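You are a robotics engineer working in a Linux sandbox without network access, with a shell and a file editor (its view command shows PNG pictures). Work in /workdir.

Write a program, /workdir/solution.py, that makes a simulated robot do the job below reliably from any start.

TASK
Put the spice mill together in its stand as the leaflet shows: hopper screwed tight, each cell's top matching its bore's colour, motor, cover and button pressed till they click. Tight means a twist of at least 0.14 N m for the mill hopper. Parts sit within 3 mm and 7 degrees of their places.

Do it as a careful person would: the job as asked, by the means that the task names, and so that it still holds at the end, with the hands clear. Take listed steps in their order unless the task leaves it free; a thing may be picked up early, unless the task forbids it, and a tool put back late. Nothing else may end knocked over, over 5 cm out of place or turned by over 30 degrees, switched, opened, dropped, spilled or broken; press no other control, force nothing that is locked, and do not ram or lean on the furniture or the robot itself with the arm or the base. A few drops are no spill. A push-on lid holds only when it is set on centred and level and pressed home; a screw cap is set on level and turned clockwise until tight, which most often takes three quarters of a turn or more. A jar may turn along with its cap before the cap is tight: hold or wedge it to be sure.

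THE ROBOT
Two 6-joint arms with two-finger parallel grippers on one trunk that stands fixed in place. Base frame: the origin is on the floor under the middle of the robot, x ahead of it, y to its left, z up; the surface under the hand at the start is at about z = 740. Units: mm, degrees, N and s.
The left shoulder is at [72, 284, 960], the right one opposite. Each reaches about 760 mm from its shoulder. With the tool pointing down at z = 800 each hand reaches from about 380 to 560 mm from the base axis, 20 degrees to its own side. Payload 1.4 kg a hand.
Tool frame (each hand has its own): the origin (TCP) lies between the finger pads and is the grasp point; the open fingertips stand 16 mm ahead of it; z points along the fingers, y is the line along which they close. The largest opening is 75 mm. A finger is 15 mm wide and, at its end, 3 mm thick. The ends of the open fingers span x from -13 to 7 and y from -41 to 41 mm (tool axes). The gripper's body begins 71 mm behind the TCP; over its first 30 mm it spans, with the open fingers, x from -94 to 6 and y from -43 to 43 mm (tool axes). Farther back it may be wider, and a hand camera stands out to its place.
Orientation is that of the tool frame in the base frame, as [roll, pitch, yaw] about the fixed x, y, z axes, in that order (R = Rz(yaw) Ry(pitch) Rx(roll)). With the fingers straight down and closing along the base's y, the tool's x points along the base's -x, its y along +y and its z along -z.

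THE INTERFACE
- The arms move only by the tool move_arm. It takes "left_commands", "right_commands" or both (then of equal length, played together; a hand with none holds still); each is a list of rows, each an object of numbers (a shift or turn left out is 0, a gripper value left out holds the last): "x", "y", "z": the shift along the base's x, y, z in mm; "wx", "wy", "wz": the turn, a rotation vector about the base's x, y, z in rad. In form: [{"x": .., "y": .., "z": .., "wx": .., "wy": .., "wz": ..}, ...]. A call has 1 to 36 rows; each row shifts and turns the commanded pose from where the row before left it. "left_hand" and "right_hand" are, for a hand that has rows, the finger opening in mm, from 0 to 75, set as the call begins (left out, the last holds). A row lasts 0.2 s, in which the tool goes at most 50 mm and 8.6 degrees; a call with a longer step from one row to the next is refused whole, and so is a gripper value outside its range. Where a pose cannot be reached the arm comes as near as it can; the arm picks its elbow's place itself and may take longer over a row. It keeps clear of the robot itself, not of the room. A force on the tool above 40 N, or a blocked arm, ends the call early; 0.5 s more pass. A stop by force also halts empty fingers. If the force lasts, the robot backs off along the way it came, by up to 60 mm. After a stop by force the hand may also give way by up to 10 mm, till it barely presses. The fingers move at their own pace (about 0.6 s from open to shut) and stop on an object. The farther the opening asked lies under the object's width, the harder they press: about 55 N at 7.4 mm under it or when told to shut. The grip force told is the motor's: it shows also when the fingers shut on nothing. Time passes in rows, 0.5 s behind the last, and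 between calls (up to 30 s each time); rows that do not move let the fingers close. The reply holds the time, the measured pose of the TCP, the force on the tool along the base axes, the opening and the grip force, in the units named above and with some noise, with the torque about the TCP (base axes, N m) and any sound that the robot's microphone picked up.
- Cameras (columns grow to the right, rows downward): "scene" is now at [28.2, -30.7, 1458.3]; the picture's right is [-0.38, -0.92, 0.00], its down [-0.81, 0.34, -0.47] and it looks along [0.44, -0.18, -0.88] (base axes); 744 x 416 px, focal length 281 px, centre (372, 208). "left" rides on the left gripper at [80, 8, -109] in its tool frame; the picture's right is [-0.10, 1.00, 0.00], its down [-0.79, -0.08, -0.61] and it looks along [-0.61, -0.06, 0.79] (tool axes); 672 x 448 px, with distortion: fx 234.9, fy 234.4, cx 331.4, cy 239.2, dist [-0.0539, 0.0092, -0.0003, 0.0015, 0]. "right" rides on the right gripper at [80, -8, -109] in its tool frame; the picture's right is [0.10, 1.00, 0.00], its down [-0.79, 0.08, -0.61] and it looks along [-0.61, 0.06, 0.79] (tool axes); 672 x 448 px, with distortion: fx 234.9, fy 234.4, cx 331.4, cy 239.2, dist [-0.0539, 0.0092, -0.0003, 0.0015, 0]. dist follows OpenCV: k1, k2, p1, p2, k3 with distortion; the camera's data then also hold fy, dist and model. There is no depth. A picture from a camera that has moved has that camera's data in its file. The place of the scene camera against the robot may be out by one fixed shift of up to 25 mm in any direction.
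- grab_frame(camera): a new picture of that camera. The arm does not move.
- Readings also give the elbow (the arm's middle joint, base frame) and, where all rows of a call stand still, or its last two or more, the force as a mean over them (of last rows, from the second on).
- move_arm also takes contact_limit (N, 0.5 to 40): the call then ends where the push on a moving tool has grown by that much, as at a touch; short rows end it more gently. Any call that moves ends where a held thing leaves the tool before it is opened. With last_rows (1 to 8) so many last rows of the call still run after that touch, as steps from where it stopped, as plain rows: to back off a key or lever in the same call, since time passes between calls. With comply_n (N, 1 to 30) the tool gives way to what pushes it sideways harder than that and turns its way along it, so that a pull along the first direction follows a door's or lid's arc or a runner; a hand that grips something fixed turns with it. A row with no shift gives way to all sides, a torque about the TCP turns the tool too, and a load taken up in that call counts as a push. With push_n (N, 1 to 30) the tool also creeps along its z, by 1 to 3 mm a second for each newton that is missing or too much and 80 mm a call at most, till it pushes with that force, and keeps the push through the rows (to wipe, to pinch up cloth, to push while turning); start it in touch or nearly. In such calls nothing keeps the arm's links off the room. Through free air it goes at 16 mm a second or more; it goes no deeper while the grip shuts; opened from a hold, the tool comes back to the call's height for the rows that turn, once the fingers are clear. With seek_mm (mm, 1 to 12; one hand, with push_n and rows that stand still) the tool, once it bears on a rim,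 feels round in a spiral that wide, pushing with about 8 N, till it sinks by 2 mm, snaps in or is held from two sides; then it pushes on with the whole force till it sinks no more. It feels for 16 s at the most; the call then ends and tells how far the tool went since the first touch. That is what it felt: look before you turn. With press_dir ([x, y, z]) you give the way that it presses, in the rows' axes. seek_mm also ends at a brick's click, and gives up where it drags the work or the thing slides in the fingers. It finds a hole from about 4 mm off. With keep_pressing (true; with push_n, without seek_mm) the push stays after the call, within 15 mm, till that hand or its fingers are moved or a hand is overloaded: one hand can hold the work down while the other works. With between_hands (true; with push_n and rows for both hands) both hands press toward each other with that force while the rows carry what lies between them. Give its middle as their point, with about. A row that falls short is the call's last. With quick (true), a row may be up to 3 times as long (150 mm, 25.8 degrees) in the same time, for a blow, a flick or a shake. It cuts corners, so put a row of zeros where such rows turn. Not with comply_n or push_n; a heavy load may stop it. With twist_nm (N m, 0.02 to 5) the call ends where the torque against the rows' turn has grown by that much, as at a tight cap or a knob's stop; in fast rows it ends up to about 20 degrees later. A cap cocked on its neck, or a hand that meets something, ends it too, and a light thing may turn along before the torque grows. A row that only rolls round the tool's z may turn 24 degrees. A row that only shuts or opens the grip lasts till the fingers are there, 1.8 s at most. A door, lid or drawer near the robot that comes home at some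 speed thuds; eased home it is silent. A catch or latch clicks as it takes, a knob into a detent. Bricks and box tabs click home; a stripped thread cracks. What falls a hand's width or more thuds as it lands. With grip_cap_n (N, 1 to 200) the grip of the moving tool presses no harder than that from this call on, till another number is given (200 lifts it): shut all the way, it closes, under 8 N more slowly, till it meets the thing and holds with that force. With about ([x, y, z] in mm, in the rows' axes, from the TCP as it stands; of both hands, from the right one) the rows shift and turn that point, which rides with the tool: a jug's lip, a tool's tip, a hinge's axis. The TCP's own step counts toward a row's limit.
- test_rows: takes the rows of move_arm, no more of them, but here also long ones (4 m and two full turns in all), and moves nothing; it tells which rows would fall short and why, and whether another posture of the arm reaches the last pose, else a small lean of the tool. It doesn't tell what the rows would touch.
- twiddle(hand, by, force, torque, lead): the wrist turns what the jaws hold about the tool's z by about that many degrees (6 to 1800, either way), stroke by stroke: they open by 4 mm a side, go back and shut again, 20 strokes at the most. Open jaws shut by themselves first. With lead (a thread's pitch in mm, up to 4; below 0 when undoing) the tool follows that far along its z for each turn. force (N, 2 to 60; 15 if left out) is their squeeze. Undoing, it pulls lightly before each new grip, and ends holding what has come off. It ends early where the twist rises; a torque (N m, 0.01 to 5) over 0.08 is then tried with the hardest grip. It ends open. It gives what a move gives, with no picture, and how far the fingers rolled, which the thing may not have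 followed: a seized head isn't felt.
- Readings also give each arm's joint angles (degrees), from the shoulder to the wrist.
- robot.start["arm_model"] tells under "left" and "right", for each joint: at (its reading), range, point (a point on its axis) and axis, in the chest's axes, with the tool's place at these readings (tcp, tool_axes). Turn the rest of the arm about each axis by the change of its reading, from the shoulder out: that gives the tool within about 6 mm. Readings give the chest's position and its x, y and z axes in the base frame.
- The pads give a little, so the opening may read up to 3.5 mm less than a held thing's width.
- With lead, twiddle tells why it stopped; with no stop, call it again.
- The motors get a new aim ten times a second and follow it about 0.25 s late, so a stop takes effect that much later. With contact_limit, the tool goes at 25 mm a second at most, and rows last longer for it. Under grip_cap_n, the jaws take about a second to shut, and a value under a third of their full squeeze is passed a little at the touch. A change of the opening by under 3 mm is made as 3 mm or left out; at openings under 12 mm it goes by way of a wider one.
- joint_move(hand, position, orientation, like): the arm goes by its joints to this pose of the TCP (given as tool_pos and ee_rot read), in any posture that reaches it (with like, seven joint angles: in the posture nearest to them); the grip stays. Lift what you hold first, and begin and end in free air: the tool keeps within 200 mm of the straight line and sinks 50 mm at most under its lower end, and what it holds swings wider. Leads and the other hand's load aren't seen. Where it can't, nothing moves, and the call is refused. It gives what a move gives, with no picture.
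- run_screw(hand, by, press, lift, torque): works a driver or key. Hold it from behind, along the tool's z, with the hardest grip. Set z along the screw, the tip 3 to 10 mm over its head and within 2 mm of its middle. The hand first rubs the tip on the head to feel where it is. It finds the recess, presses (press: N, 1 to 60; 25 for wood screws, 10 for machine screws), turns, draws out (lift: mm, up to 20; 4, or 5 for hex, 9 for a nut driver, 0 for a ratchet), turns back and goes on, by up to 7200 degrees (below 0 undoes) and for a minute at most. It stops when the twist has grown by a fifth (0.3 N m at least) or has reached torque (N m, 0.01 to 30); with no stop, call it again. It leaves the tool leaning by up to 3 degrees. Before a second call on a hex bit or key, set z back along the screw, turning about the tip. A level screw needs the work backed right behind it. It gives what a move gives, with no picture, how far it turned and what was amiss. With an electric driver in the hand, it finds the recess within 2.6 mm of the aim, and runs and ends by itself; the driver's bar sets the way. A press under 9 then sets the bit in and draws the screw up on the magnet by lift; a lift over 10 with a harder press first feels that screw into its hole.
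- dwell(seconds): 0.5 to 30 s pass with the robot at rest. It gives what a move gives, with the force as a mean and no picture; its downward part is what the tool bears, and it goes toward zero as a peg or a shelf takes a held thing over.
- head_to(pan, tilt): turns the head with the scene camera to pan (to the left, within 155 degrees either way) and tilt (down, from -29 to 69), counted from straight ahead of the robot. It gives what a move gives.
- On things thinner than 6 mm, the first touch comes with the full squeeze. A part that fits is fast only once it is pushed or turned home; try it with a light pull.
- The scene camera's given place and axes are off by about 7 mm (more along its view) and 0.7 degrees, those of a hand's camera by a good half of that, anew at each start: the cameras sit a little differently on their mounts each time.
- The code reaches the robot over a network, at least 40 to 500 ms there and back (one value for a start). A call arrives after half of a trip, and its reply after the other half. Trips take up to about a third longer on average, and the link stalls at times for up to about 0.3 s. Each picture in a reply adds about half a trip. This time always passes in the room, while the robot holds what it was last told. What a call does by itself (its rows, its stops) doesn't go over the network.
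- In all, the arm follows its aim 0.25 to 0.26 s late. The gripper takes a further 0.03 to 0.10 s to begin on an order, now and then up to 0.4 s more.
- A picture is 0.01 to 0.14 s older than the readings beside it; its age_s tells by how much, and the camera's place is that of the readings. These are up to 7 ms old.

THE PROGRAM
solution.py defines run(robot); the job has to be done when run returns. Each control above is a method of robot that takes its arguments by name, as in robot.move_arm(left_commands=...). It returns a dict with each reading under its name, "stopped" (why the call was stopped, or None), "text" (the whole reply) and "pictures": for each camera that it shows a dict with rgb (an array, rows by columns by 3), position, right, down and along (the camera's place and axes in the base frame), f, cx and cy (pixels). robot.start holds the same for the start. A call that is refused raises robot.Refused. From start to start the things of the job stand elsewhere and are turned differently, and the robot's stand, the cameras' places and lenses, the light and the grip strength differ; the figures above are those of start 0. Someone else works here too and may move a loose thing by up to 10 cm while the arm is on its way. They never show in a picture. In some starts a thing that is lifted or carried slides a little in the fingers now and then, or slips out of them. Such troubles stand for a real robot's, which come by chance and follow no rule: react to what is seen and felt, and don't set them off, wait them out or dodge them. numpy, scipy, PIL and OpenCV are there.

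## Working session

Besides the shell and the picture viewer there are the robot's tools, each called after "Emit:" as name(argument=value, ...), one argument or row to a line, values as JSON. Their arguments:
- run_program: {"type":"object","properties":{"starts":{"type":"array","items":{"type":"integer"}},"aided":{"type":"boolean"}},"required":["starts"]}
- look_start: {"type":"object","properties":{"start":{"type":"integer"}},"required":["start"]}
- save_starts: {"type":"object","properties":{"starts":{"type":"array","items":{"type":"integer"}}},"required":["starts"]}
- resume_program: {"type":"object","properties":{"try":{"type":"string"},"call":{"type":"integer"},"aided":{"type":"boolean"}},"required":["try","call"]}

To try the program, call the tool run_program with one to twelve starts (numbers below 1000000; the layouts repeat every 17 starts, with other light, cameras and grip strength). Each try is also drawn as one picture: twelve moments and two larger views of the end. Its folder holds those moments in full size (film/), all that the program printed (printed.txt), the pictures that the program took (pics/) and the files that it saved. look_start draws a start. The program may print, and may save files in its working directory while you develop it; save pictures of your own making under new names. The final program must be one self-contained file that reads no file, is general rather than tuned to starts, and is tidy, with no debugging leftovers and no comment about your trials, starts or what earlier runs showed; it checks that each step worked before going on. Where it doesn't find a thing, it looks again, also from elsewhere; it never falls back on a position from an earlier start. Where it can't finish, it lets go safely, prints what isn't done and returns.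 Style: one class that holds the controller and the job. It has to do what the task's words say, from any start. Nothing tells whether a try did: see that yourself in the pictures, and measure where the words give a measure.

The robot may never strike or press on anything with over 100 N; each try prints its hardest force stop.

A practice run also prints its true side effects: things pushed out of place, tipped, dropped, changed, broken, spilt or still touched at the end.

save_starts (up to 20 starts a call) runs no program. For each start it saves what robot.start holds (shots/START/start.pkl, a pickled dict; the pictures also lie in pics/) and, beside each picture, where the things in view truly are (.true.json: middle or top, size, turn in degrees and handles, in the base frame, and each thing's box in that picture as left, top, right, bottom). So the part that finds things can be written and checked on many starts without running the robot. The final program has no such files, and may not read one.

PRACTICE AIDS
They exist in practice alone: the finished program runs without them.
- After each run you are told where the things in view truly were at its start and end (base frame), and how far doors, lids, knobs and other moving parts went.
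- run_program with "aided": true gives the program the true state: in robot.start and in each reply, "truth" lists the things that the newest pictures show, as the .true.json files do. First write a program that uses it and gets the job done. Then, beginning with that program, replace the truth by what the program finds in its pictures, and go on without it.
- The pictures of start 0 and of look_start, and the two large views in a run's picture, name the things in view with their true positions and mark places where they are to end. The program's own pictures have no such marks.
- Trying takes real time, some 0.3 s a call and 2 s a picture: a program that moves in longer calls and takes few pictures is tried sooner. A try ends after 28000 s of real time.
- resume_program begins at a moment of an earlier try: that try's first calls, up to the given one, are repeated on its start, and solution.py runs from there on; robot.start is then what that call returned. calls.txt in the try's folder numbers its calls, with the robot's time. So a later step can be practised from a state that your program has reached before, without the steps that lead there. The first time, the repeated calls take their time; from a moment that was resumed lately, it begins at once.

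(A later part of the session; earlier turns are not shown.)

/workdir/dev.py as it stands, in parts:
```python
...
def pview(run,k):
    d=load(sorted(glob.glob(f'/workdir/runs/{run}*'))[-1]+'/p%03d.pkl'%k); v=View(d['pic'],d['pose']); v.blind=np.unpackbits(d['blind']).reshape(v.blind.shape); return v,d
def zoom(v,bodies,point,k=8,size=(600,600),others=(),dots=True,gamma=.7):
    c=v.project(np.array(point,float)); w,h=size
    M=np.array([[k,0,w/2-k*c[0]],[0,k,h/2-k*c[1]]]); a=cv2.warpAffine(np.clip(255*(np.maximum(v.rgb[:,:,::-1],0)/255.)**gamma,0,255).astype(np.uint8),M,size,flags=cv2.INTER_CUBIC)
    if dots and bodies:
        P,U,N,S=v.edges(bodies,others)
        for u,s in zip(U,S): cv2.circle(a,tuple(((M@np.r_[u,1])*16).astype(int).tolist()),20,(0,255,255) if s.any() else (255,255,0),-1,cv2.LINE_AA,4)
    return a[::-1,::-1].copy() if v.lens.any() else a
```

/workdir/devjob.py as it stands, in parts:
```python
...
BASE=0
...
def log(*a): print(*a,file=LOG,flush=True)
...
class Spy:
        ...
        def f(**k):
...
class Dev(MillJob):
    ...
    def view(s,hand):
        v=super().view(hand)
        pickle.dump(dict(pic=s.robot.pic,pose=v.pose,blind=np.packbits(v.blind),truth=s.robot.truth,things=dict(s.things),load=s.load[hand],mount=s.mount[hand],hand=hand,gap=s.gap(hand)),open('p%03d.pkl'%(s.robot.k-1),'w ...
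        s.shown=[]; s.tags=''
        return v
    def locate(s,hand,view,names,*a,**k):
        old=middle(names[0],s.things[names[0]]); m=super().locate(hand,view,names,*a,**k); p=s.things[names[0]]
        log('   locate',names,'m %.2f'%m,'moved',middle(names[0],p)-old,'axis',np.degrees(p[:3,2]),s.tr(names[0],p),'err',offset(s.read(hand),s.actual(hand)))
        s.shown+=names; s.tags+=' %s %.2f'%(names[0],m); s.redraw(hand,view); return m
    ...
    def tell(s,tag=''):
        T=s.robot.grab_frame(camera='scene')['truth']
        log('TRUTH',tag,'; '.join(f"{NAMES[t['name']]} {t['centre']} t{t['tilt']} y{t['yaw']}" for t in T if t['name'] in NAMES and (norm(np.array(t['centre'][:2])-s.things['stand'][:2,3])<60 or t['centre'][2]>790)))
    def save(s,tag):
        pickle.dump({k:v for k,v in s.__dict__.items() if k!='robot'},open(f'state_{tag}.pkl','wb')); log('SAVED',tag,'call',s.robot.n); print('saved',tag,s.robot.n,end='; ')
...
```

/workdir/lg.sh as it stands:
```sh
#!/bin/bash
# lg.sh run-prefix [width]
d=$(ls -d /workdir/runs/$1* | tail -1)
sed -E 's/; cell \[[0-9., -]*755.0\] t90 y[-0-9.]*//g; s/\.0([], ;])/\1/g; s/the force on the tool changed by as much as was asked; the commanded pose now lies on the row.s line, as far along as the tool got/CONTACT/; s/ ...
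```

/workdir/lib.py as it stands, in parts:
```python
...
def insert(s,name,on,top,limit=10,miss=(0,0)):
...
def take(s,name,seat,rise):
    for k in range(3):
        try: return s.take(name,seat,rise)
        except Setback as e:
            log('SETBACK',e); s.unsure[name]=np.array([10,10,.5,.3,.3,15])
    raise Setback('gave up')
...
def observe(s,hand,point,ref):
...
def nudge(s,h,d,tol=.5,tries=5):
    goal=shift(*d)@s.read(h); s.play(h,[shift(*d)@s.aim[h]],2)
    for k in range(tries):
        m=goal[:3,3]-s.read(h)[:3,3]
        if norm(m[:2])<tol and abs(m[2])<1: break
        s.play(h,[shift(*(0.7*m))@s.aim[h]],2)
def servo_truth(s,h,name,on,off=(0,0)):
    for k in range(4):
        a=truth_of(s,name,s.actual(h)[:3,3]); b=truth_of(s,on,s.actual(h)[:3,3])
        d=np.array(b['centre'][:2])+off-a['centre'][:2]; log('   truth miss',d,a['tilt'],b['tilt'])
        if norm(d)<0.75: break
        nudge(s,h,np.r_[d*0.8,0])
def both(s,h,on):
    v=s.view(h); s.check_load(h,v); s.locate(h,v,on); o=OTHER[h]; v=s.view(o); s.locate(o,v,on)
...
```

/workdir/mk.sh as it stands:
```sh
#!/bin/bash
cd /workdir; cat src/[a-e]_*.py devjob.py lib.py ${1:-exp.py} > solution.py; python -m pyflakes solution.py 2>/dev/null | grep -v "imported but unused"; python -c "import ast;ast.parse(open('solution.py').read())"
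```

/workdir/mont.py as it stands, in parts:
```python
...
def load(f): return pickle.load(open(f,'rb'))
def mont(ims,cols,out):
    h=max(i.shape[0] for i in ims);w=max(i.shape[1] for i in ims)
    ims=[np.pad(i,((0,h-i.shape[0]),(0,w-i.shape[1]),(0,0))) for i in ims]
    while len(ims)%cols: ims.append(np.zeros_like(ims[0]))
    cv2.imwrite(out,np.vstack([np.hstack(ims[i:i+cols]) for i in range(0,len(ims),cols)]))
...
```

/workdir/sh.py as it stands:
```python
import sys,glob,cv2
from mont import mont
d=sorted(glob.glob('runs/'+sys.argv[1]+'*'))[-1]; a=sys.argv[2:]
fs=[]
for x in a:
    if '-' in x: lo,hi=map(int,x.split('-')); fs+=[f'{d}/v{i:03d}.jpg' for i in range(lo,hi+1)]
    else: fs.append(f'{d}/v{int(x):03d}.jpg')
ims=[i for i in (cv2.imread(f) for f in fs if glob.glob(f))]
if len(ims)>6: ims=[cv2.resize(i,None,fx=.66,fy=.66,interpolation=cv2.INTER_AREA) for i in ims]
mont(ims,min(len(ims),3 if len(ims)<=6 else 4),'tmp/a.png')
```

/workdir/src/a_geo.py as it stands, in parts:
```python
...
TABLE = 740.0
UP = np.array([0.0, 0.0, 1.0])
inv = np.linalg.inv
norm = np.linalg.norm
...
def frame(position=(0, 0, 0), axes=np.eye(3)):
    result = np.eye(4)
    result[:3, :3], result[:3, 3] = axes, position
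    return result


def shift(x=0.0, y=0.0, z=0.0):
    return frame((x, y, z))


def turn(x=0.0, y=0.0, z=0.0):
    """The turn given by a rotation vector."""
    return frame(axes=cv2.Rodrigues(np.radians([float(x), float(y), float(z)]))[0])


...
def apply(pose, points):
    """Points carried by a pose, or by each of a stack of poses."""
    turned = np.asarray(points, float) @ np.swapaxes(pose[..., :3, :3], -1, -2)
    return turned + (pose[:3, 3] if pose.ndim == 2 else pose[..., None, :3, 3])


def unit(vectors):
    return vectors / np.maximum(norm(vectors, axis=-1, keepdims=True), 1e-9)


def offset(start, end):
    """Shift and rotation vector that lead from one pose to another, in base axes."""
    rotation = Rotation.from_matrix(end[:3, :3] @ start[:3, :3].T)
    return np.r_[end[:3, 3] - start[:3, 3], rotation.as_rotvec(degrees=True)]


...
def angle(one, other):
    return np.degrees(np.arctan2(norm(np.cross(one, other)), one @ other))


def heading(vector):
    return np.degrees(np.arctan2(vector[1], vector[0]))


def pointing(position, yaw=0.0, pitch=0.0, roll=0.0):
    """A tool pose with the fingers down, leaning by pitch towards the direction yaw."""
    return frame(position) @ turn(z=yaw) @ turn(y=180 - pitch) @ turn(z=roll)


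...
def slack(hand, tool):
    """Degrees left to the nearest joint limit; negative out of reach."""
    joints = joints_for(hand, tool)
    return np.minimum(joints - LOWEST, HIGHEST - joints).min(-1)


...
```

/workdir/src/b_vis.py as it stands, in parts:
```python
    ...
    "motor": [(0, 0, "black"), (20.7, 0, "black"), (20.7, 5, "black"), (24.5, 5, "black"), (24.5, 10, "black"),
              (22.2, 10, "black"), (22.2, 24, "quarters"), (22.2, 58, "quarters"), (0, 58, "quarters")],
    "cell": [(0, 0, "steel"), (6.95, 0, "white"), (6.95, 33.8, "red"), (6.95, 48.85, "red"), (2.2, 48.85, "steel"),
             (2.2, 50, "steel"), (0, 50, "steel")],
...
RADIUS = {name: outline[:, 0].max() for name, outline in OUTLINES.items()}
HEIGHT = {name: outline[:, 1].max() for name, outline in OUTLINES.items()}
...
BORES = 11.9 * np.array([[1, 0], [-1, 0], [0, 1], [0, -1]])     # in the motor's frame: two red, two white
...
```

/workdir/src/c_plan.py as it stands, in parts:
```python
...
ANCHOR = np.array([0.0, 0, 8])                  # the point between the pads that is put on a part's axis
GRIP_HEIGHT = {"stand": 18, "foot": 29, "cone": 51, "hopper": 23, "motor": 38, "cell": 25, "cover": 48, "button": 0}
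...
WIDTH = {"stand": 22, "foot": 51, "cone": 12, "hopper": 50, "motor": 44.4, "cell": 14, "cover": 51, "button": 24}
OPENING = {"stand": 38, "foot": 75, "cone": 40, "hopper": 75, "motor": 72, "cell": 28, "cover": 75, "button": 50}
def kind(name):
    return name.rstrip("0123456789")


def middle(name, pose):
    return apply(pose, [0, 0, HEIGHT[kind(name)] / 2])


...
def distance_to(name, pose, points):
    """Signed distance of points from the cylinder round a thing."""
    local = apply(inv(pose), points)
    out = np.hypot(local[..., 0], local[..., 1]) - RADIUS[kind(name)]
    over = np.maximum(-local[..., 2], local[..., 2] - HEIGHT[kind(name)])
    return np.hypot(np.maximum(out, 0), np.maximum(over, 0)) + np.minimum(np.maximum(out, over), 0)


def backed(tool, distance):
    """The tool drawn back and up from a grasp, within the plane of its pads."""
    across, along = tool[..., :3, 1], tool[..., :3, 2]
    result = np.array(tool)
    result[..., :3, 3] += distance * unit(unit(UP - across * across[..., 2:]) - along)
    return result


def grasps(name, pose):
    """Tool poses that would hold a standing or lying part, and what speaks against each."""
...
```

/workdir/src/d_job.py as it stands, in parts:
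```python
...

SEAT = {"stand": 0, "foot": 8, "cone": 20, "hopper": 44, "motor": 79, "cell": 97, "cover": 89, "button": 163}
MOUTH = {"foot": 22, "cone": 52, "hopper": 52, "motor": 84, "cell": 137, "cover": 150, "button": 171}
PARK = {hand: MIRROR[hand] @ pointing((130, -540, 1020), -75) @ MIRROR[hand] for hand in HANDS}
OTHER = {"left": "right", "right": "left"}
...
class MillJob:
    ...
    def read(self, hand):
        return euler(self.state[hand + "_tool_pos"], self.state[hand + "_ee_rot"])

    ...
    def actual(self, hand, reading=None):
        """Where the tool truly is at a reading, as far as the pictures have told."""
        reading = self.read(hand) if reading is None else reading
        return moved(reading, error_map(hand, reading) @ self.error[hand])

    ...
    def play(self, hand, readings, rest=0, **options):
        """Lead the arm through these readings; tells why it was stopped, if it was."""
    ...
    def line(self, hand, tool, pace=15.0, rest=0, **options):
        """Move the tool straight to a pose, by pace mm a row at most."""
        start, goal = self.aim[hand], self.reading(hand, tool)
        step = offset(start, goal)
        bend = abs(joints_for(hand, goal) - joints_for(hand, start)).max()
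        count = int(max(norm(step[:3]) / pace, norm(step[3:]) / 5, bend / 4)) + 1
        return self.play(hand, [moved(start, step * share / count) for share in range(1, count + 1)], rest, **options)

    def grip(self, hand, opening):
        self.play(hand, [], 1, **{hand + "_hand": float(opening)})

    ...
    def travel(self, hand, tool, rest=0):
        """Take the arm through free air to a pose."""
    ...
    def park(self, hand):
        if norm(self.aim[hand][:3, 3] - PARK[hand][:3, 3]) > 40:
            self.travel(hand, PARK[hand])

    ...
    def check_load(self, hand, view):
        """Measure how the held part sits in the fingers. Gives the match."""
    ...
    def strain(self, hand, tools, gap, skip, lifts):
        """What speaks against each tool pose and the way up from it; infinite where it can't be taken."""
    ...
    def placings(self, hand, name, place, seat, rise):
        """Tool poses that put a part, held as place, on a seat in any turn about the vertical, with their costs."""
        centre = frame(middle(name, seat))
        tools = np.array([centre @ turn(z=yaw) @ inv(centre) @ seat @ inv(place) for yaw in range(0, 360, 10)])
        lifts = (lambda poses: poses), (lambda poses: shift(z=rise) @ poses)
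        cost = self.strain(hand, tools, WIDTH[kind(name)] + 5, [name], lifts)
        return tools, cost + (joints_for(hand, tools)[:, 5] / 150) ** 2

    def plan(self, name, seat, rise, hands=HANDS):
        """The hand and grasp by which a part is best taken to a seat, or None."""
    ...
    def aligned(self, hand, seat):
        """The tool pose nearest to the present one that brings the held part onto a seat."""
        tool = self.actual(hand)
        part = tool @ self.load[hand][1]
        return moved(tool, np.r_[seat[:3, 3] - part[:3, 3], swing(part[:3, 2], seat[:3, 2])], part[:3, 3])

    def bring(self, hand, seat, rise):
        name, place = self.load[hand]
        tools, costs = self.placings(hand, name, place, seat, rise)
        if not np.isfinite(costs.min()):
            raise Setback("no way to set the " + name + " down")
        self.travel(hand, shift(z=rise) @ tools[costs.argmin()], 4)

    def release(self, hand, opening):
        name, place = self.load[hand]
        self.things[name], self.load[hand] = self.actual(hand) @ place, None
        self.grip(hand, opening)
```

```bash
cd /workdir && cat > exp.py <<'EOF'
RESUME='017_start10/state_motor_in.pkl'; BASE=244
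SEAT.update(motor=77)
def script(s):
    h='left'; s.grip(h,75); s.things['motor']=frame(np.r_[s.things['hopper'][:2,3],TABLE+77])@turn(z=138)
    sight=unit(np.array([-80.,0,109]))
    for yaw,pitch,z in ((-48,0,135),(-100,0,135),(0,20,135),(-48,40,100)):
        s.travel(h,pointing(s.things['stand'][:3,3]+[0,0,z],yaw,pitch)@frame(-(40 if pitch<30 else 70)*sight),3); s.locate(h,s.view(h),['motor'])
    s.park(h); h='right'
    c=middle('cell1',s.things['cell1'])
    for yaw,pitch in ((5,0),(5,30),(70,0),(95,20),(-60,0)):
        s.travel(h,pointing(c,yaw,pitch)@frame(-40*sight),3); s.locate(h,s.view(h),['cell1'])
    s.save('looked')
EOF
./mk.sh
```

```text
(no output)
```

Emit:
resume_program(
  try="017_start10",
  call=244,
  aided=true,
)

```text
start 10: the program ran to its end; ended at 450 s after 20 calls; force stops 0; side effects: none; picture: runs/018_start10/film.png
truly, at the start (base frame, mm): mill stand middle [470.0, 41.0, 751.0], turned 109.0 degrees; mill foot middle [566.0, 154.0, 762.0], turned -81.0 degrees; grinding cone middle [678.0, 6.0, 773.0], turned -16.0 degrees; battery cell middle [446.0, -65.0, 755.0], turned -85.0 degrees; battery cell middle [449.0, -98.0, 755.0], turned -85.0 degrees; battery cell middle [452.0, -132.0, 755.0], turned -85.0 degrees; battery cell middle [454.0, -166.0, 755.0], turned -85.0 degrees; mill hopper middle [569.0, -117.0, 760.0], turned 89.0 degrees; motor unit middle [608.0, 11.0, 769.0], turned 109.0 degrees; mill cover middle [595.0, -222.0, 765.0], turned -119.0 degrees; mill button middle [344.0, -121.0, 747.0], turned 76.0 degrees; drive spindle middle [450.0, -483.0, 777.0], turned -90.0 degrees; food pusher middle [450.0, -619.0, 767.0], turned -90.0 degrees; paddle knob middle [450.0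, -550.0, 748.0], turned 180.0 degrees; whipping paddle middle [480.0, -385.0, 769.0], turned -75.0 degrees; processor base middle [575.0, -571.0, 807.0], turned -90.0 degrees
truly, at the end (base frame, mm): mill stand middle [327.0, 31.0, 751.0], turned 100.0 degrees; mill foot middle [326.0, 31.0, 770.0], turned -134.0 degrees; grinding cone middle [326.0, 32.0, 793.0], turned -71.0 degrees; battery cell middle [446.0, -65.0, 755.0], turned -85.0 degrees; battery cell middle [449.0, -99.0, 755.0], turned -85.0 degrees; battery cell middle [453.0, -133.0, 755.0], turned -85.0 degrees; battery cell middle [455.0, -166.0, 755.0], turned -85.0 degrees; mill hopper middle [326.0, 31.0, 804.0], turned -130.0 degrees; motor unit middle [326.0, 31.0, 846.0], turned 93.0 degrees; mill cover middle [595.0, -222.0, 765.0], turned -119.0 degrees; mill button middle [344.0, -121.0, 747.0], turned 76.0 degrees; cell rest middle [451.0, -116.0, 747.0], turned -85.0 degrees; whipping paddle middle [480.0, -385.0, 769.0], turned -75.0 degrees; spice mill leaflet middle [839.0, 0.0, 873.0], turned -90.0 degrees; drive spindle middle [450.0, -483.0, 777.0], turned -90.0 degrees
saved looked 264;
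```

```bash
cd /workdir && ./lg.sh 018 250 | grep -v grab; cat > tmp/z.py <<'EOF'
import sys; sys.path.insert(0,'/workdir')
from dev import *
I=[]
for k in (0,2,3,4,6,7):
    v,d=pview('018',k); n='motor' if k<4 else 'cell1'; T=d['things'][n]
    I.append(zoom(v,[],apply(T,[0,0,45 if k<4 else 25]),5 if k<4 else 4,(640,640)))
mont(I,3,'tmp/a.png')
EOF
python tmp/z.py
```

```text
#245 t402.7  {'left': 1, 'left_hand': 75.0} [324.7 30.7 931] [178.8 5.6 133.2] F[-0.08 -0.33 -0.19] T[-0.02 0 0.04] g74.9/0.1
#246 t404.2  {'left': 4} [310.5 45.6 910.6] [178.8 0.8 130.8] F[-0.74 0.13 -0.1] T[-0.03 0 0.02] g74.9/0.0
   locate ['motor'] m 0.78 moved [0.2 1.1 0. ] axis [ 0.2 -0.1 57.3] truth [326, 31, 846] tilt 0 yaw 93 est-truth [1.2 1.2 0. ] err [ 1.2  2.2 -1.5 -0.8  0.7  1.3]
#248 t407.9  {'left': 12} [330.6 52.3 911.6] [179 -0.6 79.1] F[-0.24 0.13 0.14] T[0 0.01 0] g74.9/0.0
   locate ['motor'] m 0.81 moved [-0.2 -0.4  0. ] axis [ 0.1 -0.1 57.3] truth [326, 31, 846] tilt 0 yaw 93 est-truth [1.  0.8 0. ] err [ 1.6  1.9 -1.8 -0.9  0.9  1.2]
#250 t413.2  {'left': 20} [293.4 27.2 901] [179.8 21 178.6] F[-0.17 0.02 0.45] T[-0.01 0.03 -0.01] g74.9/0.1
   locate ['motor'] m 0.74 moved [ 0.7  0.8 -0. ] axis [ 0.   0.  57.3] truth [326, 31, 846] tilt 0 yaw 93 est-truth [1.7 1.6 0. ] err [-0.2  2.3 -1.9  0.1  1.2  1.2]
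#252 t418.9  {'left': 19} [282.9 80 859.1] [179.7 40.7 131.3] F[-0.23 0.02 0.6] T[0.04 -0.01 0.01] g74.9/0.0
   locate ['motor'] m 0.59 moved [ 2.  -1.1  0. ] axis [ 0.3 -0.2 57.3] truth [326, 31, 846] tilt 0 yaw 93 est-truth [3.7 0.5 0. ] err [-2.   3.3 -0.1 -0.4 -0.6  0.9]
#254 t424.4  {'left': 20} [132.2 536.5 1021.7] [178.5 0.9 -106.4] F[-0.2 0.2 0.1] T[0.02 -0.01 0.02] g74.9/0.0
#255 t429.9  {'right': 24} [424.3 -95.2 785.5] [179.8 0.5 -175.1] F[-0.52 0.1 0.03] T[-0.01 -0.01 -0.01] g74.9/0.1
   locate ['cell1'] m 0.75 moved [-0.4 -4.4 -0. ] axis [57.   5.4 -0. ] truth [449, -98, 755] tilt 90 yaw -85 est-truth [-0.4 -4.4 -0. ] err [ 1.9 -6.7  0.2 -0.2  0.4 -0.2]
#257 t433.6  {'right': 12} [416.1 -90.7 775.2] [178.9 32 -174.9] F[-1.71 1.78 7.49] T[-0.22 -0.05 -0.03] g74.9/0.1
   locate ['cell1'] m 0.68 moved [ 0.3 -0.6 -0.1] axis [57.1  5.3 -0. ] truth [449, -99, 755] tilt 90 yaw -85 est-truth [-0.1 -4.  -0.1] err [ 1.3 -6.4  0.2 -0.1  0.2 -0.6]
#259 t437.9  {'right': 15} [440.1 -116.2 783.3] [-179.6 0.3 -110.2] F[-1.49 -0.66 0.05] T[-0.04 0.01 0] g74.9/0.2
   locate ['cell1'] m 0.70 moved [0.4 0.7 0. ] axis [57.1  4.7 -0. ] truth [449, -99, 755] tilt 90 yaw -85 est-truth [ 0.3 -3.3 -0.1] err [ 0.7 -7.1  1.5 -0.3  0.3 -0.3]
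#261 t441.1  {'right': 10} [450.4 -127.1 774.9] [-179.1 20.1 -85.1] F[0.2 0.06 0.01] T[-0.02 0.01 -0.04] g74.9/0.1
   locate ['cell1'] m 0.73 moved [-0.1  0.3  0. ] axis [57.   6.1 -0.1] truth [449, -99, 755] tilt 90 yaw -85 est-truth [ 0.2 -3.  -0.1] err [ 0.2 -7.2 -0.2 -0.3  0.3 -0.5]
#263 t449.2  {'right': 32} [435.2 -70.9 787.6] [179.7 -0.5 120.5] F[-0.88 -0.44 0.17] T[0 0.06 -0.01] g74.9/0.0
   locate ['cell1'] m 0.66 moved [-1.   0.2  0.1] axis [57.1  5.1 -0.1] truth [449, -99, 755] tilt 90 yaw -85 est-truth [-0.8 -2.8 -0. ] err [ 2.  -7.3 -1.3 -0.2  0.  -0.3]
SAVED looked call 264
```

View /workdir/tmp/a.png

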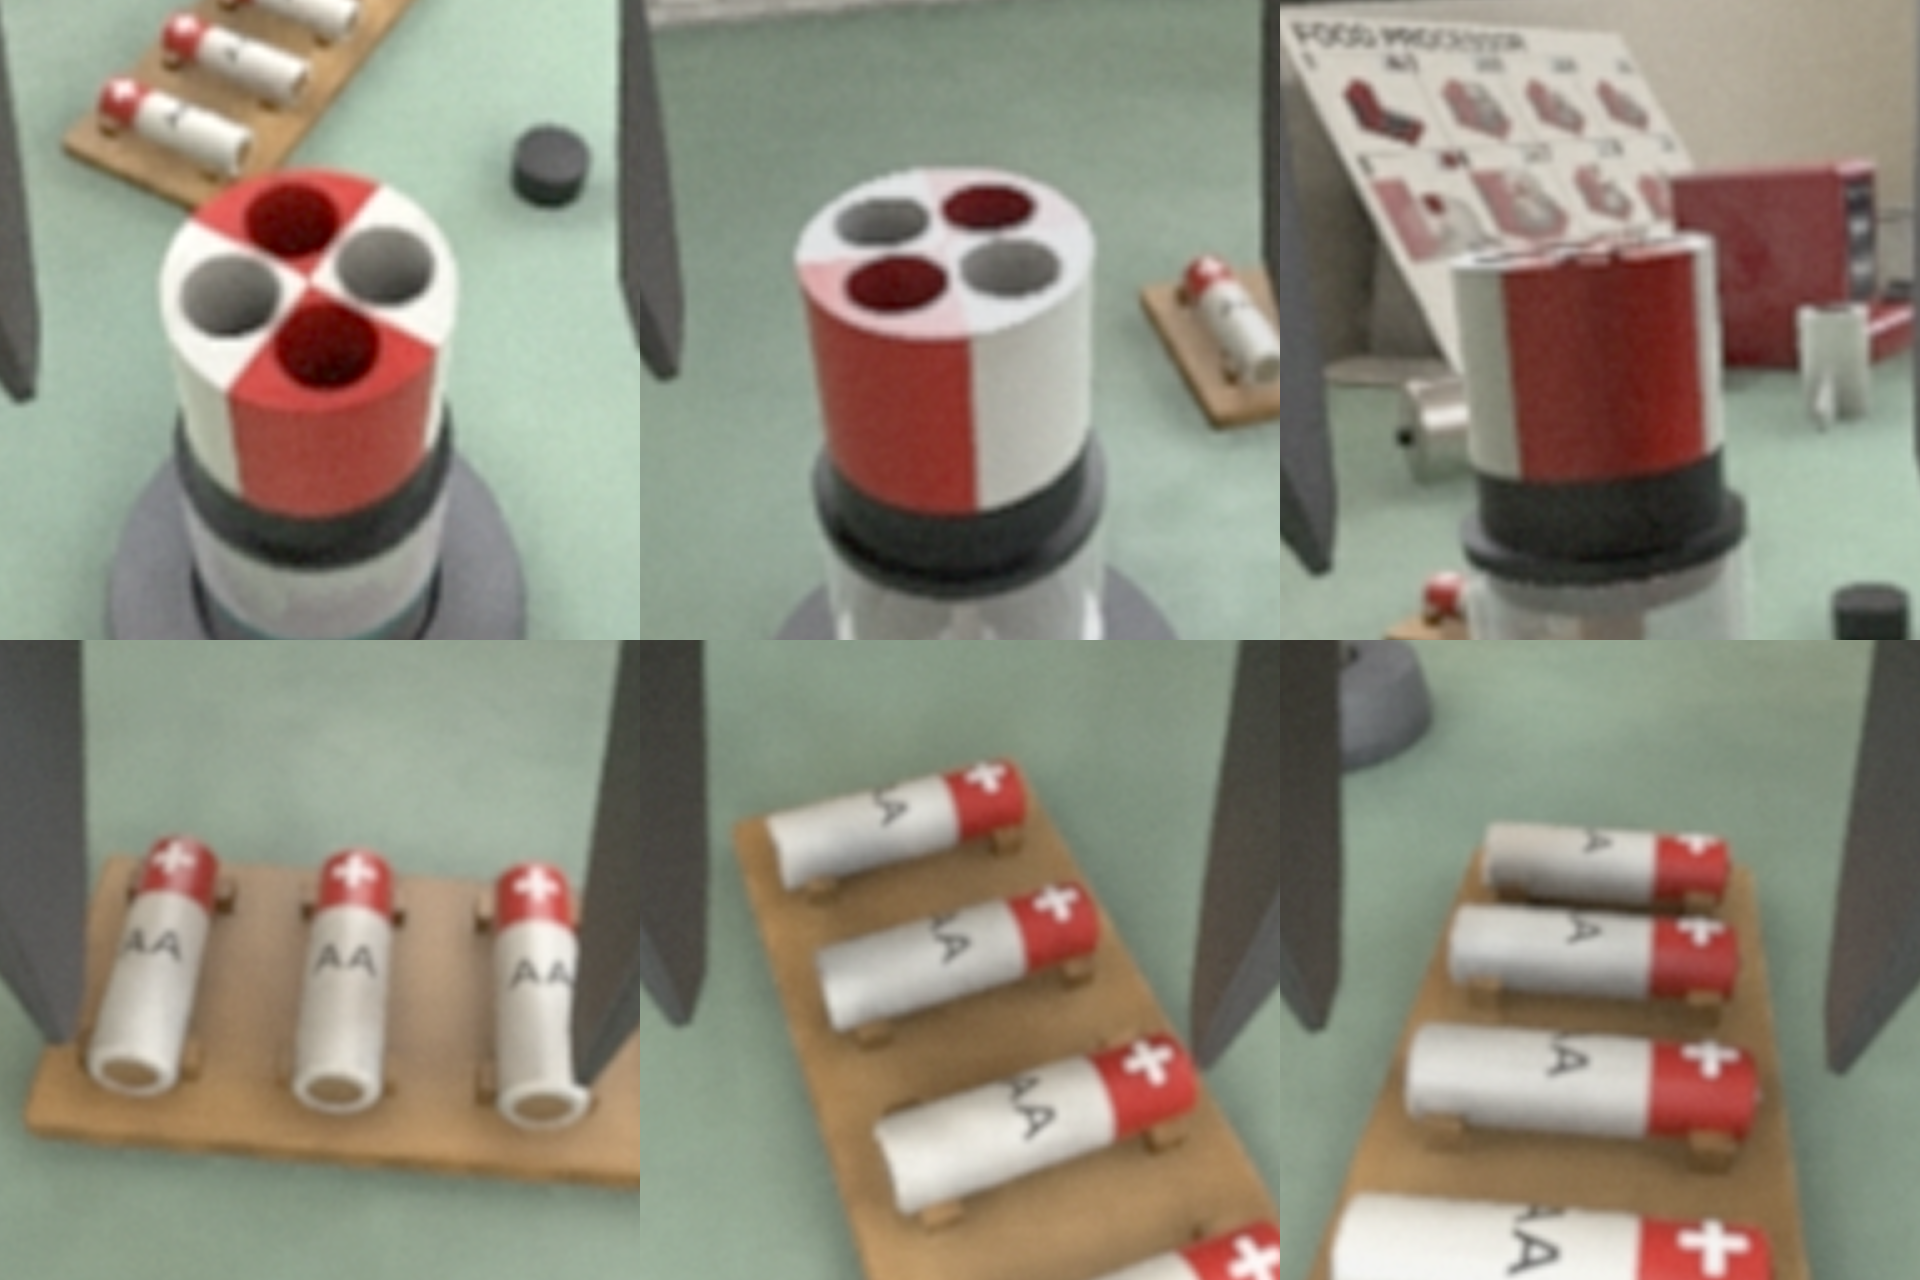

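```bash
cd /workdir && sed -i 's/"motor": 79/"motor": 77/; s/"cell": 137/"cell": 135/' src/d_job.py && cat >> lib.py <<'EOF'
def cell(s,name,bore,miss=(0,0)):
    M=s.things['motor']; red=bore<2
    def seat(depth): return s.things['motor']@shift(*BORES[bore],58-depth)@(np.eye(4) if red else shift(z=50)@turn(x=180))
    GRIP_HEIGHT['cell']=25+(8 if red else -8)
    h=take(s,name,seat(12),40); s.bring(h,seat(12),40)
    v=s.view(h); s.check_load(h,v); s.locate(h,v,['motor'])
    lift=3+(12 if any(n.startswith('cell') for n in s.built) else 0)
    s.line(h,shift(z=lift+8)@s.aligned(h,seat(0)),rest=2); s.line(h,shift(z=lift)@s.aligned(h,seat(0)),rest=2)
    observe(s,OTHER[h],apply(M,[0,0,65]),heading(s.actual(h)[:3,1])+90)
    both(s,h,['motor']); off=M[:2,:2]@BORES[bore]+miss
    servo_truth(s,h,'cell','motor',off)
    if lift>3: nudge(s,h,(0,0,3-lift)); servo_truth(s,h,'cell','motor',off)
    both(s,h,['motor']); s.save(name+'_over'); log('   off',off)
    s.play(h,[shift(z=-1.5*i)@s.aim[h] for i in range(1,11)],2,contact_limit=4); s.tell(); both(s,h,['motor'])
    s.release(h,22); s.line(h,backed(s.actual(h),70),rest=4); s.tell(); s.view(h); s.view(OTHER[h]); s.things[name]=seat(38); s.built.append(name)
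    s.park(OTHER[h]); s.save(name); return h
EOF
cat > exp.py <<'EOF'
RESUME='018_start10/state_looked.pkl'; BASE=264
def script(s):
    s.line('right',shift(z=50)@s.actual('right'))
    s.things['motor']=frame((326,31,817))@turn(z=138)
    cell(s,'cell0',0)
    cell(s,'cell1',1)
EOF
./mk.sh
```

```text
(no output)
```

Emit:
resume_program(
  try="018_start10",
  call=264,
  aided=true,
)

```text
start 10: the program ran to its end; ended at 471 s after 15 calls; force stops 0; side effects: ml cell is still touched; picture: runs/019_start10/film.png
truly, at the start (base frame, mm): mill stand middle [470.0, 41.0, 751.0], turned 109.0 degrees; mill foot middle [566.0, 154.0, 762.0], turned -81.0 degrees; grinding cone middle [678.0, 6.0, 773.0], turned -16.0 degrees; battery cell middle [446.0, -65.0, 755.0], turned -85.0 degrees; battery cell middle [449.0, -98.0, 755.0], turned -85.0 degrees; battery cell middle [452.0, -132.0, 755.0], turned -85.0 degrees; battery cell middle [454.0, -166.0, 755.0], turned -85.0 degrees; mill hopper middle [569.0, -117.0, 760.0], turned 89.0 degrees; motor unit middle [608.0, 11.0, 769.0], turned 109.0 degrees; mill cover middle [595.0, -222.0, 765.0], turned -119.0 degrees; mill button middle [344.0, -121.0, 747.0], turned 76.0 degrees; drive spindle middle [450.0, -483.0, 777.0], turned -90.0 degrees; food pusher middle [450.0, -619.0, 767.0], turned -90.0 degrees; paddle knob middle [450.0, -550.0, 748.0], turned 180.0 degrees; whipping paddle middle [480.0, -385.0, 769.0], turned -75.0 degrees; processor base middle [575.0, -571.0, 807.0], turned -90.0 degrees
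truly, at the end (base frame, mm): mill stand middle [327.0, 31.0, 751.0], turned 100.0 degrees; mill foot middle [326.0, 31.0, 770.0], turned -134.0 degrees; grinding cone middle [326.0, 32.0, 793.0], turned -71.0 degrees; battery cell middle [447.0, -66.0, 820.0], turned -85.0 degrees; battery cell middle [450.0, -101.0, 755.0], turned -85.0 degrees; battery cell middle [453.0, -135.0, 755.0], turned -85.0 degrees; battery cell middle [455.0, -168.0, 755.0], turned -85.0 degrees; mill hopper middle [326.0, 31.0, 804.0], turned -130.0 degrees; motor unit middle [326.0, 31.0, 846.0], turned 93.0 degrees; mill cover middle [595.0, -222.0, 765.0], turned -119.0 degrees; mill button middle [344.0, -121.0, 747.0], turned 76.0 degrees; cell rest middle [451.0, -117.0, 747.0], turned -85.0 degrees; whipping paddle middle [480.0, -385.0, 769.0], turned -75.0 degrees; processor lid middle [650.0, -365.0, 765.0], turned 180.0 degrees; spice mill leaflet middle [839.0, 0.0, 873.0], turned -90.0 degrees; drive spindle middle [450.0, -483.0, 777.0], turned -90.0 degrees
^^
  File "solution.py", line 990, in cell
    h=take(s,name,seat(12),40); s.bring(h,seat(12),40)
                                ~~~~~~~^^^^^^^^^^^^^^^
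  File "solution.py", line 819, in bring
    raise Setback("no way to set the " + name + " down")
<run_path>.Setback: no way to set the cell0 down
```

```bash
cd /workdir && ./lg.sh 019 330 | grep -v grab | sed -E 's/stand \[327, 31, 751\] t0 y100; //; s/cone \[[^;]*; //' | grep -vE "^#.*\{'(left|right)': 3\}"
```

```text
#265 t451  {'right': 4} [433.3 -71.6 832.4] [-179.9 -0.5 120.5] F[-0.1 -0.5 -0.7] T[-0.01 -0.05 0.05] g74.9/0.0
#266 t451.9  {'right': 1, 'right_hand': 75.0} [433.4 -72.1 832.8] [180 -0.5 120.5] F[0.72 0.48 -0.34] T[0 0.02 0.01] g74.9/0.1
#267 t455.9  {'right': 15} [452 -58.7 834.8] [179.8 0.1 -175.4] F[0.72 0.35 0.14] T[-0.01 -0.01 -0.02] g74.9/0.1
   locate ['cell0'] m 0.77 moved [-0.4 -2.8  0.1] axis [57.   5.3  0. ] truth [446, -65, 755] tilt 90 yaw -85 est-truth [-0.4 -2.8  0.1] err [ 2.2 -6.7 -2.1 -0.3 -0.  -0.3]
#269 t458.5  {'right': 7, 'right_hand': 28} [450.7 -62.1 802.4] [179.8 0.2 -175.1] F[-0.15 0.2 0.16] T[0 0.01 -0.02] g27.4/0.1
   locate ['cell0'] m 0.76 moved [ 0.1 -1.   0. ] axis [57.1  5.2  0. ] truth [446, -65, 755] tilt 90 yaw -85 est-truth [-0.4 -3.7  0.1] err [ 2.1 -5.8 -2.4 -0.2 -0.  -0.3]
#271 t459.9  {'right': 1} [450.2 -63.6 786.4] [179.8 0.1 -175.1] F[-2 -1.8 1.2] T[0 -0.03 -0.05] g27.4/0.1
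#272 t461.8  {'right': 6, 'contact_limit': 12} [450.3 -63.8 766.9] [179.9 0.1 -175.1] F[-0.38 0 0.14] T[0 -0.01 0] g27.4/0.1
#276 t466.9  {'right': 1, 'right_hand': 0.0} [450.7 -61.8 768.1] [179.8 -0.1 -174.2] F[-1.39 -0.86 -0.11] T[0.02 0.01 0] g12.9/51.1
#277 t468  {'right': 2} [450.4 -64.7 778.2] [180 -0.3 -174.5] F[-0.4 -0.3 -0.6] T[0 0.03 -0.01] g12.9/51.5
#278 t470.1  {'right': 7} [451.5 -64 833.7] [179.9 -0.2 -174.5] F[-0.29 -0.39 -0.68] T[0 -0.04 -0.03] g12.9/51.2
   load cell0 m 0.64 change [ 4.3 -0.2 -5.2 -0.   5.2 -0.4] axis [56.8  5.3 -5.2] truth [447, -66, 820] tilt 90 yaw -85 est-truth [-4.8 -5.4  5.9]
Traceback (most recent call last):
  File "solution.py", line 899, in run
    try: script(s)
         ~~~~~~^^^
  File "solution.py", line 1006, in script
    cell(s,'cell0',0)
    ~~~~^^^^^^^^^^^^^
  File "solution.py", line 990, in cell
    h=take(s,name,seat(12),40); s.bring(h,seat(12),40)
                                ~~~~~~~^^^^^^^^^^^^^^^
  File "solution.py", line 819, in bring
    raise Setback("no way to set the " + name + " down")
<run_path>.Setback: no way to set the cell0 down
```

```bash
cd /workdir && python sh.py 019 0-2 && cat > tmp/f.py <<'EOF'
import sys; sys.path.insert(0,'/workdir')
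from dev import *
for z in (905,950):
  print('z',z,'best slack (yaw range with slack>8) by pitch')
  P=(-110,-90,-70,-55,-45,-30,0,10,45,70,80,90,100,110,120)
  print('    ',*['%9d'%p for p in P])
  for r in range(280,600,30):
    row=[]
    for p in P:
        T=np.array([pointing((60+r,-300,z),y,p)@frame(-ANCHOR) for y in range(-180,180,3)]); s=slack('right',T)
        row.append('%4.0f(%3d)'%(s.max(),3*(s>8).sum()))
    print(r,*row)
print('pick at 755: pitch range with slack>5 for yaw rel. to radial')
for r in range(200,580,40):
    row=[]
    for y in (0,20,40,60,80,100,115):
        ps=[p for p in range(-70,71,5) if slack('right',pointing((60+r,-300,755),y,p)@frame(-ANCHOR))>5]; ps2=[p for p in range(-70,71,5) if slack('right',pointing((60+r,-300,755),-y,p)@frame(-ANCHOR))>5]
        row.append(('%d..%d'%(min(ps),max(ps)) if ps else '-')+'/'+('%d..%d'%(min(ps2),max(ps2)) if ps2 else '-'))
    print(r,*['%16s'%x for x in row])
EOF
python tmp/f.py
```

```text
z 905 best slack (yaw range with slack>8) by pitch
          -110       -90       -70       -55       -45       -30         0        10        45        70        80        90       100       110       120
280  -48(  0)   -2(  0)   24( 78)   35(102)   39(120)   34(150)   28(237)   37(225)   44(171)   22( 72)   12( 36)  -12(  0)  -42(  0)  -52(  0)  -60(  0)
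310  -56(  0)   -9(  0)   23( 72)   35( 90)   38(108)   34(132)   27(237)   36(225)   46(177)   25( 96)   15( 54)   -6(  0)  -49(  0)  -60(  0)  -67(  0)
340  -65(  0)  -16(  0)   22( 54)   34( 84)   36( 96)   32(114)   26(231)   35(225)   49(177)   27(141)   19( 78)   -1(  0)  -53(  0)  -68(  0)  -72(  0)
370  -66(  0)  -23(  0)   20( 48)   34( 72)   35( 84)   31(102)   24(231)   32(225)   52(183)   31(147)   24(120)    3(  0)  -43(  0)  -65(  0)  -69(  0)
400  -57(  0)  -31(  0)   20( 48)   33( 66)   33( 78)   29( 84)   21(231)   29(225)   56(183)   35(153)   28(141)    6(  0)  -34(  0)  -56(  0)  -64(  0)
430  -50(  0)  -40(  0)   19( 42)   32( 60)   32( 66)   27( 72)   17(168)   25(225)   60(177)   40(153)   33(141)   10( 12)  -27(  0)  -48(  0)  -59(  0)
460  -43(  0)  -49(  0)   19( 30)   30( 48)   29( 60)   25( 60)   13( 66)   19(195)   65(165)   45(153)   36(147)   13( 42)  -21(  0)  -41(  0)  -53(  0)
490  -38(  0)  -62(  0)   18( 30)   27( 42)   25( 42)   21( 48)    6(  0)    8( 27)   72(159)   49(153)   38(147)   17( 66)  -15(  0)  -34(  0)  -44(  0)
520  -32(  0)  -62(  0)   18( 24)   24( 36)   23( 36)   18( 36)   -4(  0)  -16(  0)   76(147)   55(147)   40(147)   20(123)   -9(  0)  -27(  0)  -35(  0)
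550  -21(  0)  -62(  0)   18( 18)   22( 24)   18( 24)   13( 18)  -18(  0)  -23(  0)   67(135)   58(147)   43(147)   24(123)   -3(  0)  -21(  0)  -25(  0)
580   -8(  0)  -62(  0)   11(  6)   15( 12)   11(  6)    4(  0)  -23(  0)  -23(  0)   56(111)   62(135)   45(141)   28(123)    2(  0)  -15(  0)  -18(  0)
z 950 best slack (yaw range with slack>8) by pitch
          -110       -90       -70       -55       -45       -30         0        10        45        70        80        90       100       110       120
280  -50(  0)   -9(  0)   21( 66)   34( 84)   33( 96)   28(108)   18(237)   27(225)   45(171)   24(129)   15( 54)    5(  0)  -38(  0)  -57(  0)  -63(  0)
310  -58(  0)  -15(  0)   21( 60)   33( 78)   32( 84)   28( 96)   17(237)   26(225)   50(171)   27(135)   18( 72)    9( 12)  -45(  0)  -64(  0)  -71(  0)
340  -66(  0)  -21(  0)   20( 48)   33( 66)   32( 78)   26( 84)   16(231)   25(225)   53(171)   30(141)   21(102)   10( 36)  -34(  0)  -66(  0)  -68(  0)
370  -62(  0)  -28(  0)   19( 42)   33( 60)   29( 66)   26( 78)   14(231)   22(225)   56(171)   34(147)   26(135)   13( 72)  -27(  0)  -55(  0)  -65(  0)
400  -54(  0)  -35(  0)   20( 42)   30( 60)   29( 66)   25( 66)   12( 84)   19(195)   60(165)   38(147)   30(141)   15(111)  -21(  0)  -46(  0)  -61(  0)
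430  -46(  0)  -44(  0)   19( 36)   30( 48)   27( 54)   23( 54)    8(  6)   14(141)   65(159)   42(147)   35(141)   18(111)  -15(  0)  -39(  0)  -55(  0)
460  -40(  0)  -52(  0)   19( 30)   28( 42)   25( 48)   19( 42)    3(  0)    7(  0)   69(153)   47(147)   40(141)   20(117)  -10(  0)  -32(  0)  -48(  0)
490  -35(  0)  -62(  0)   18( 24)   26( 36)   22( 36)   17( 30)   -4(  0)  -12(  0)   69(147)   53(147)   45(147)   24(117)   -6(  0)  -26(  0)  -41(  0)
520  -30(  0)  -62(  0)   18( 24)   22( 30)   18( 30)   13( 18)  -19(  0)  -23(  0)   67(135)   58(147)   47(147)   26(123)   -1(  0)  -20(  0)  -34(  0)
550  -24(  0)  -62(  0)   18( 12)   17( 18)   15( 18)    8(  6)  -28(  0)  -23(  0)   60(123)   65(141)   49(141)   30(123)    4(  0)  -15(  0)  -24(  0)
580  -11(  0)  -62(  0)   11(  6)   10(  6)    7(  0)   -1(  0)  -27(  0)  -23(  0)   48( 99)   68(135)   52(141)   33(123)    9( 48)   -9(  0)  -17(  0)
pick at 755: pitch range with slack>5 for yaw rel. to radial
200  -55..25/-55..25  -55..25/-55..25  -60..35/-60..35  -70..60/-70..60  -70..45/-70..45  -70..25/-70..25  -70..10/-70..10
240  -45..35/-45..35  -50..35/-50..35  -55..70/-55..70  -60..70/-60..70  -70..50/-70..50  -70..25/-70..25  -70..10/-70..10
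280  -40..45/-40..45  -40..50/-40..50  -45..70/-45..70  -55..70/-55..70  -70..50/-70..50  -70..30/-70..30  -70..10/-70..10
320  -30..55/-30..55  -35..60/-35..60  -40..70/-40..70  -50..70/-50..70  -65..55/-65..55  -70..30/-70..30    -70..5/-70..5
360  -25..60/-25..60  -25..65/-25..65  -30..70/-30..70  -40..70/-40..70  -60..60/-60..60  -70..30/-70..30    -70..5/-70..5
400  -15..65/-15..65  -20..65/-20..65  -20..70/-20..70  -30..70/-30..70  -50..65/-50..65  -70..35/-70..35    -70..5/-70..5
440  -10..65/-10..65  -10..70/-10..70  -15..70/-15..70  -20..70/-20..70  -40..65/-40..65  -70..35/-70..35    -70..5/-70..5
480      0..70/0..70      0..70/0..70    -5..70/-5..70  -10..70/-10..70  -30..70/-30..70  -65..35/-65..35    -70..5/-70..5
520    10..70/10..70    10..70/10..70    10..70/10..70      5..70/5..70      0..65/0..65  -50..20/-50..20    -70..5/-70..5
560    20..70/20..70    20..70/20..70    20..70/20..70    25..70/25..70              -/-              -/- -70..-10/-70..-10
```

View /workdir/tmp/a.png

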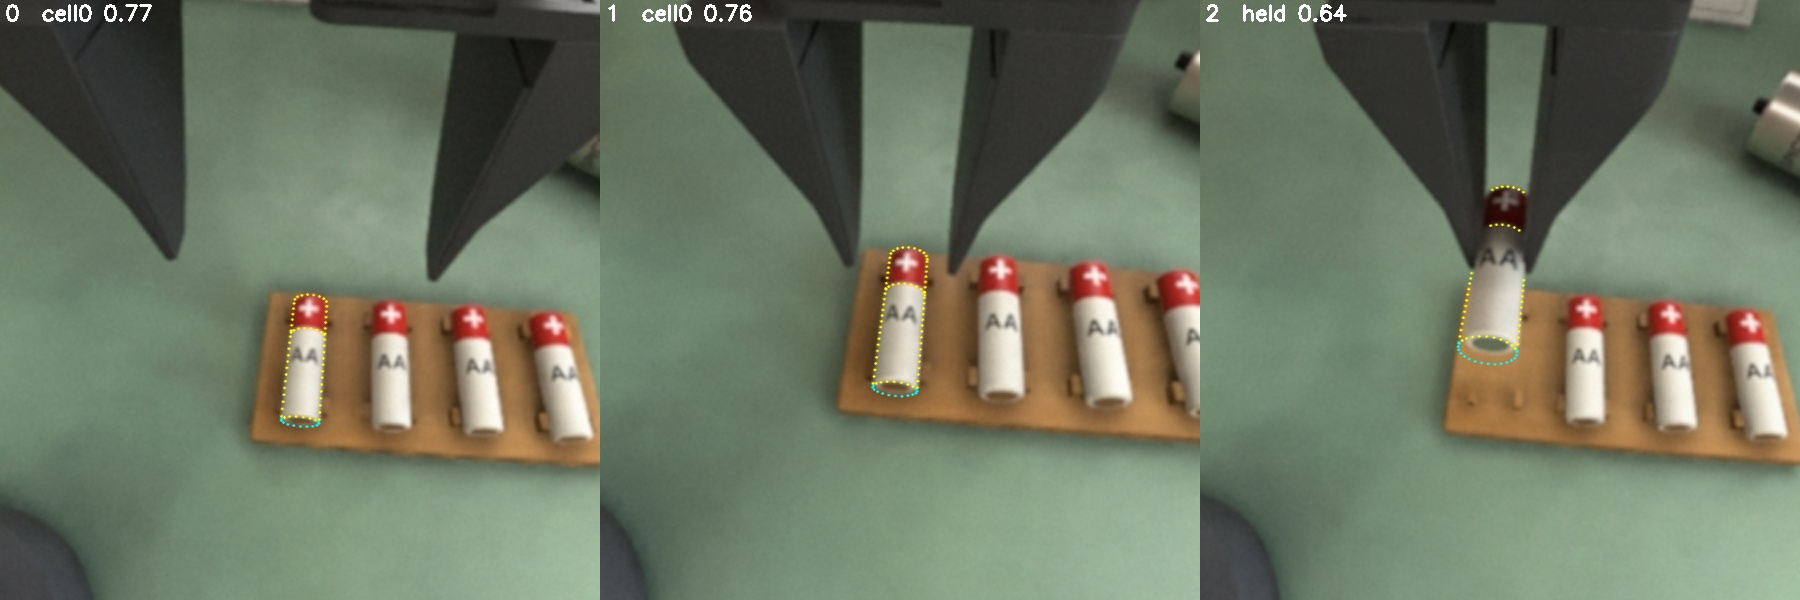

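```bash
cd /workdir && python - <<'EOF'
s=open('src/b_vis.py').read()
s=s.replace('"cell": [(0, 0, "steel"), (6.95, 0, "white"),','"cell": [(0, 0, "steel"), (5, 0, "white"), (6.95, 0, "white"),')
s=s.replace('(22.2, 10, "black"), (22.2, 24, "quarters"), (22.2, 58, "quarters")','(21.9, 10, "black"), (21.9, 24, "quarters"), (21.9, 58, "quarters")')
open('src/b_vis.py','w').write(s)
s=open('lib.py').read()
s=s.replace("h=take(s,name,seat(12),40); s.bring(h,seat(12),40)","h=fetch(s,name,seat(12),40); s.bring(h,seat(12),40)")
s+='''
def fetch(s,name,seat,rise):
    h=None
    ch=s.plan(name,seat,rise)
    if ch:
        c=s.placings(ch[0],name,inv(ch[1])@s.things[name],seat,rise)[1].min(); log('   direct',ch[0],c)
        if c<2: return take(s,name,seat,rise)
    h=take(s,name,frame((0,0,0))@shift(300,0,60)@frame((0,0,TABLE),s.things[name][:3,:3]),20)
    place=s.load[h][1]; R=RADIUS[kind(name)]; a=place[:3,2]; p1=np.degrees(np.arctan(-a[2]/a[0])); p1=min((p1,-p1),key=lambda p:abs((pointing((0,0,0),0,p)@place)[2,2]))
    c=middle(name,place)
    spots=np.array([(x,y,TABLE+R) for x in range(240,460,30) for y in range(-270,271,30)],float)
    room=np.min([distance_to(n,p,spots) for n,p in s.things.items()],0); spots=spots[room>HEIGHT[kind(name)]/2+30]
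    T1=np.array([pointing(p,y,p1)@frame(-c) for p in spots for y in range(0,360,15)]); T1=T1[slack(h,T1)>12]
    G,cost=grasps(name,T1[0]@place); rel=inv(T1[0])@G; k=rel[:,1,1]>.999; rel,cost=rel[k],cost[k]
    cost=np.array([s.placings(h,name,inv(r)@place,seat,rise)[1].min()+(angle(UP,(seat@inv(place)@r)[:3,2]*-1)-40)**2/900 for r in rel]); r=rel[cost.argmin()]; log('   pivot',offset(np.eye(4),r),cost)
    T1=T1[slack(h,T1@r)>12]; lifts=(lambda p:p),(lambda p:shift(z=50)@p)
    cost=s.strain(h,T1,OPENING[kind(name)],[name],lifts)+s.strain(h,T1@r,OPENING[kind(name)],[name],lifts)+norm(T1[:,:2,3]-s.actual(h)[:2,3],axis=1)/300
    log('   spot',T1[cost.argmin()][:3,3],cost.min(),len(T1)); t=T1[cost.argmin()]
    s.travel(h,shift(z=40)@t); s.line(h,shift(z=6)@t,rest=2); s.line(h,shift(z=-6)@t,1.5,2,contact_limit=4)
    s.release(h,WIDTH[kind(name)]+10); t=s.actual(h)
    s.line(h,shift(z=3)@t); s.line(h,shift(z=3)@t@r,rest=2); s.view(h); s.line(h,t@r,rest=2); s.grip(h,0)
    s.load[h]=name,inv(s.actual(h))@s.things.pop(name); s.line(h,shift(z=50)@s.actual(h),rest=3); s.check_load(h,s.view(h)); s.save(name+'_held'); return h
'''
open('lib.py','w').write(s)
EOF
./mk.sh; python - <<'EOF'
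import json,glob
for i in range(17):
    T=json.load(open(glob.glob(f'/workdir/shots/{i}/pics/*scene*.true.json')[0]))['things']
    print(i,*[f"{t['name'][-5:]} {t['centre'][:2]} dir {(t['yaw']+(180 if t['name']=='mill cover' else 90)+180)%360-180}" for t in T if t['name'] in('mill cover','cell rest')],end=' | ')
EOF
```

```text
0 cover [326.0, -532.0] dir 71.0  rest [247.0, -341.0] dir -14.0 | 1 cover [630.0, 190.0] dir 98.0 | 2 cover [599.0, 160.0] dir -12.0  rest [457.0, -114.0] dir 4.0 | 3 cover [354.0, -65.0] dir -15.0 | 4 cover [571.0, -49.0] dir 29.0 | 5 cover [586.0, -189.0] dir -88.0  rest [438.0, 34.0] dir -15.0 | 6 cover [561.0, 11.0] dir -122.0  rest [387.0, 39.0] dir -27.0 | 7 cover [646.0, -241.0] dir 158.0  rest [463.0, -76.0] dir 20.0 | 8 cover [572.0, -80.0] dir -75.0 | 9 cover [499.0, 197.0] dir 19.0  rest [431.0, 15.0] dir -30.0 | 10 cover [595.0, -222.0] dir 61.0 | 11 cover [589.0, -238.0] dir 103.0 | 12 cover [372.0, -58.0] dir -170.0  rest [481.0, -158.0] dir 13.0 | 13 cover [611.0, -127.0] dir -165.0  rest [458.0, -121.0] dir -5.0 | 14 cover [619.0, -238.0] dir 35.0  rest [473.0, -83.0] dir -31.0 | 15 cover [633.0, -220.0] dir 156.0  rest [480.0, -13.0] dir -1.0 | 16 cover [658.0, 152.0] dir 169.0  rest [386.0, -91.0] dir 29.0 | 
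```

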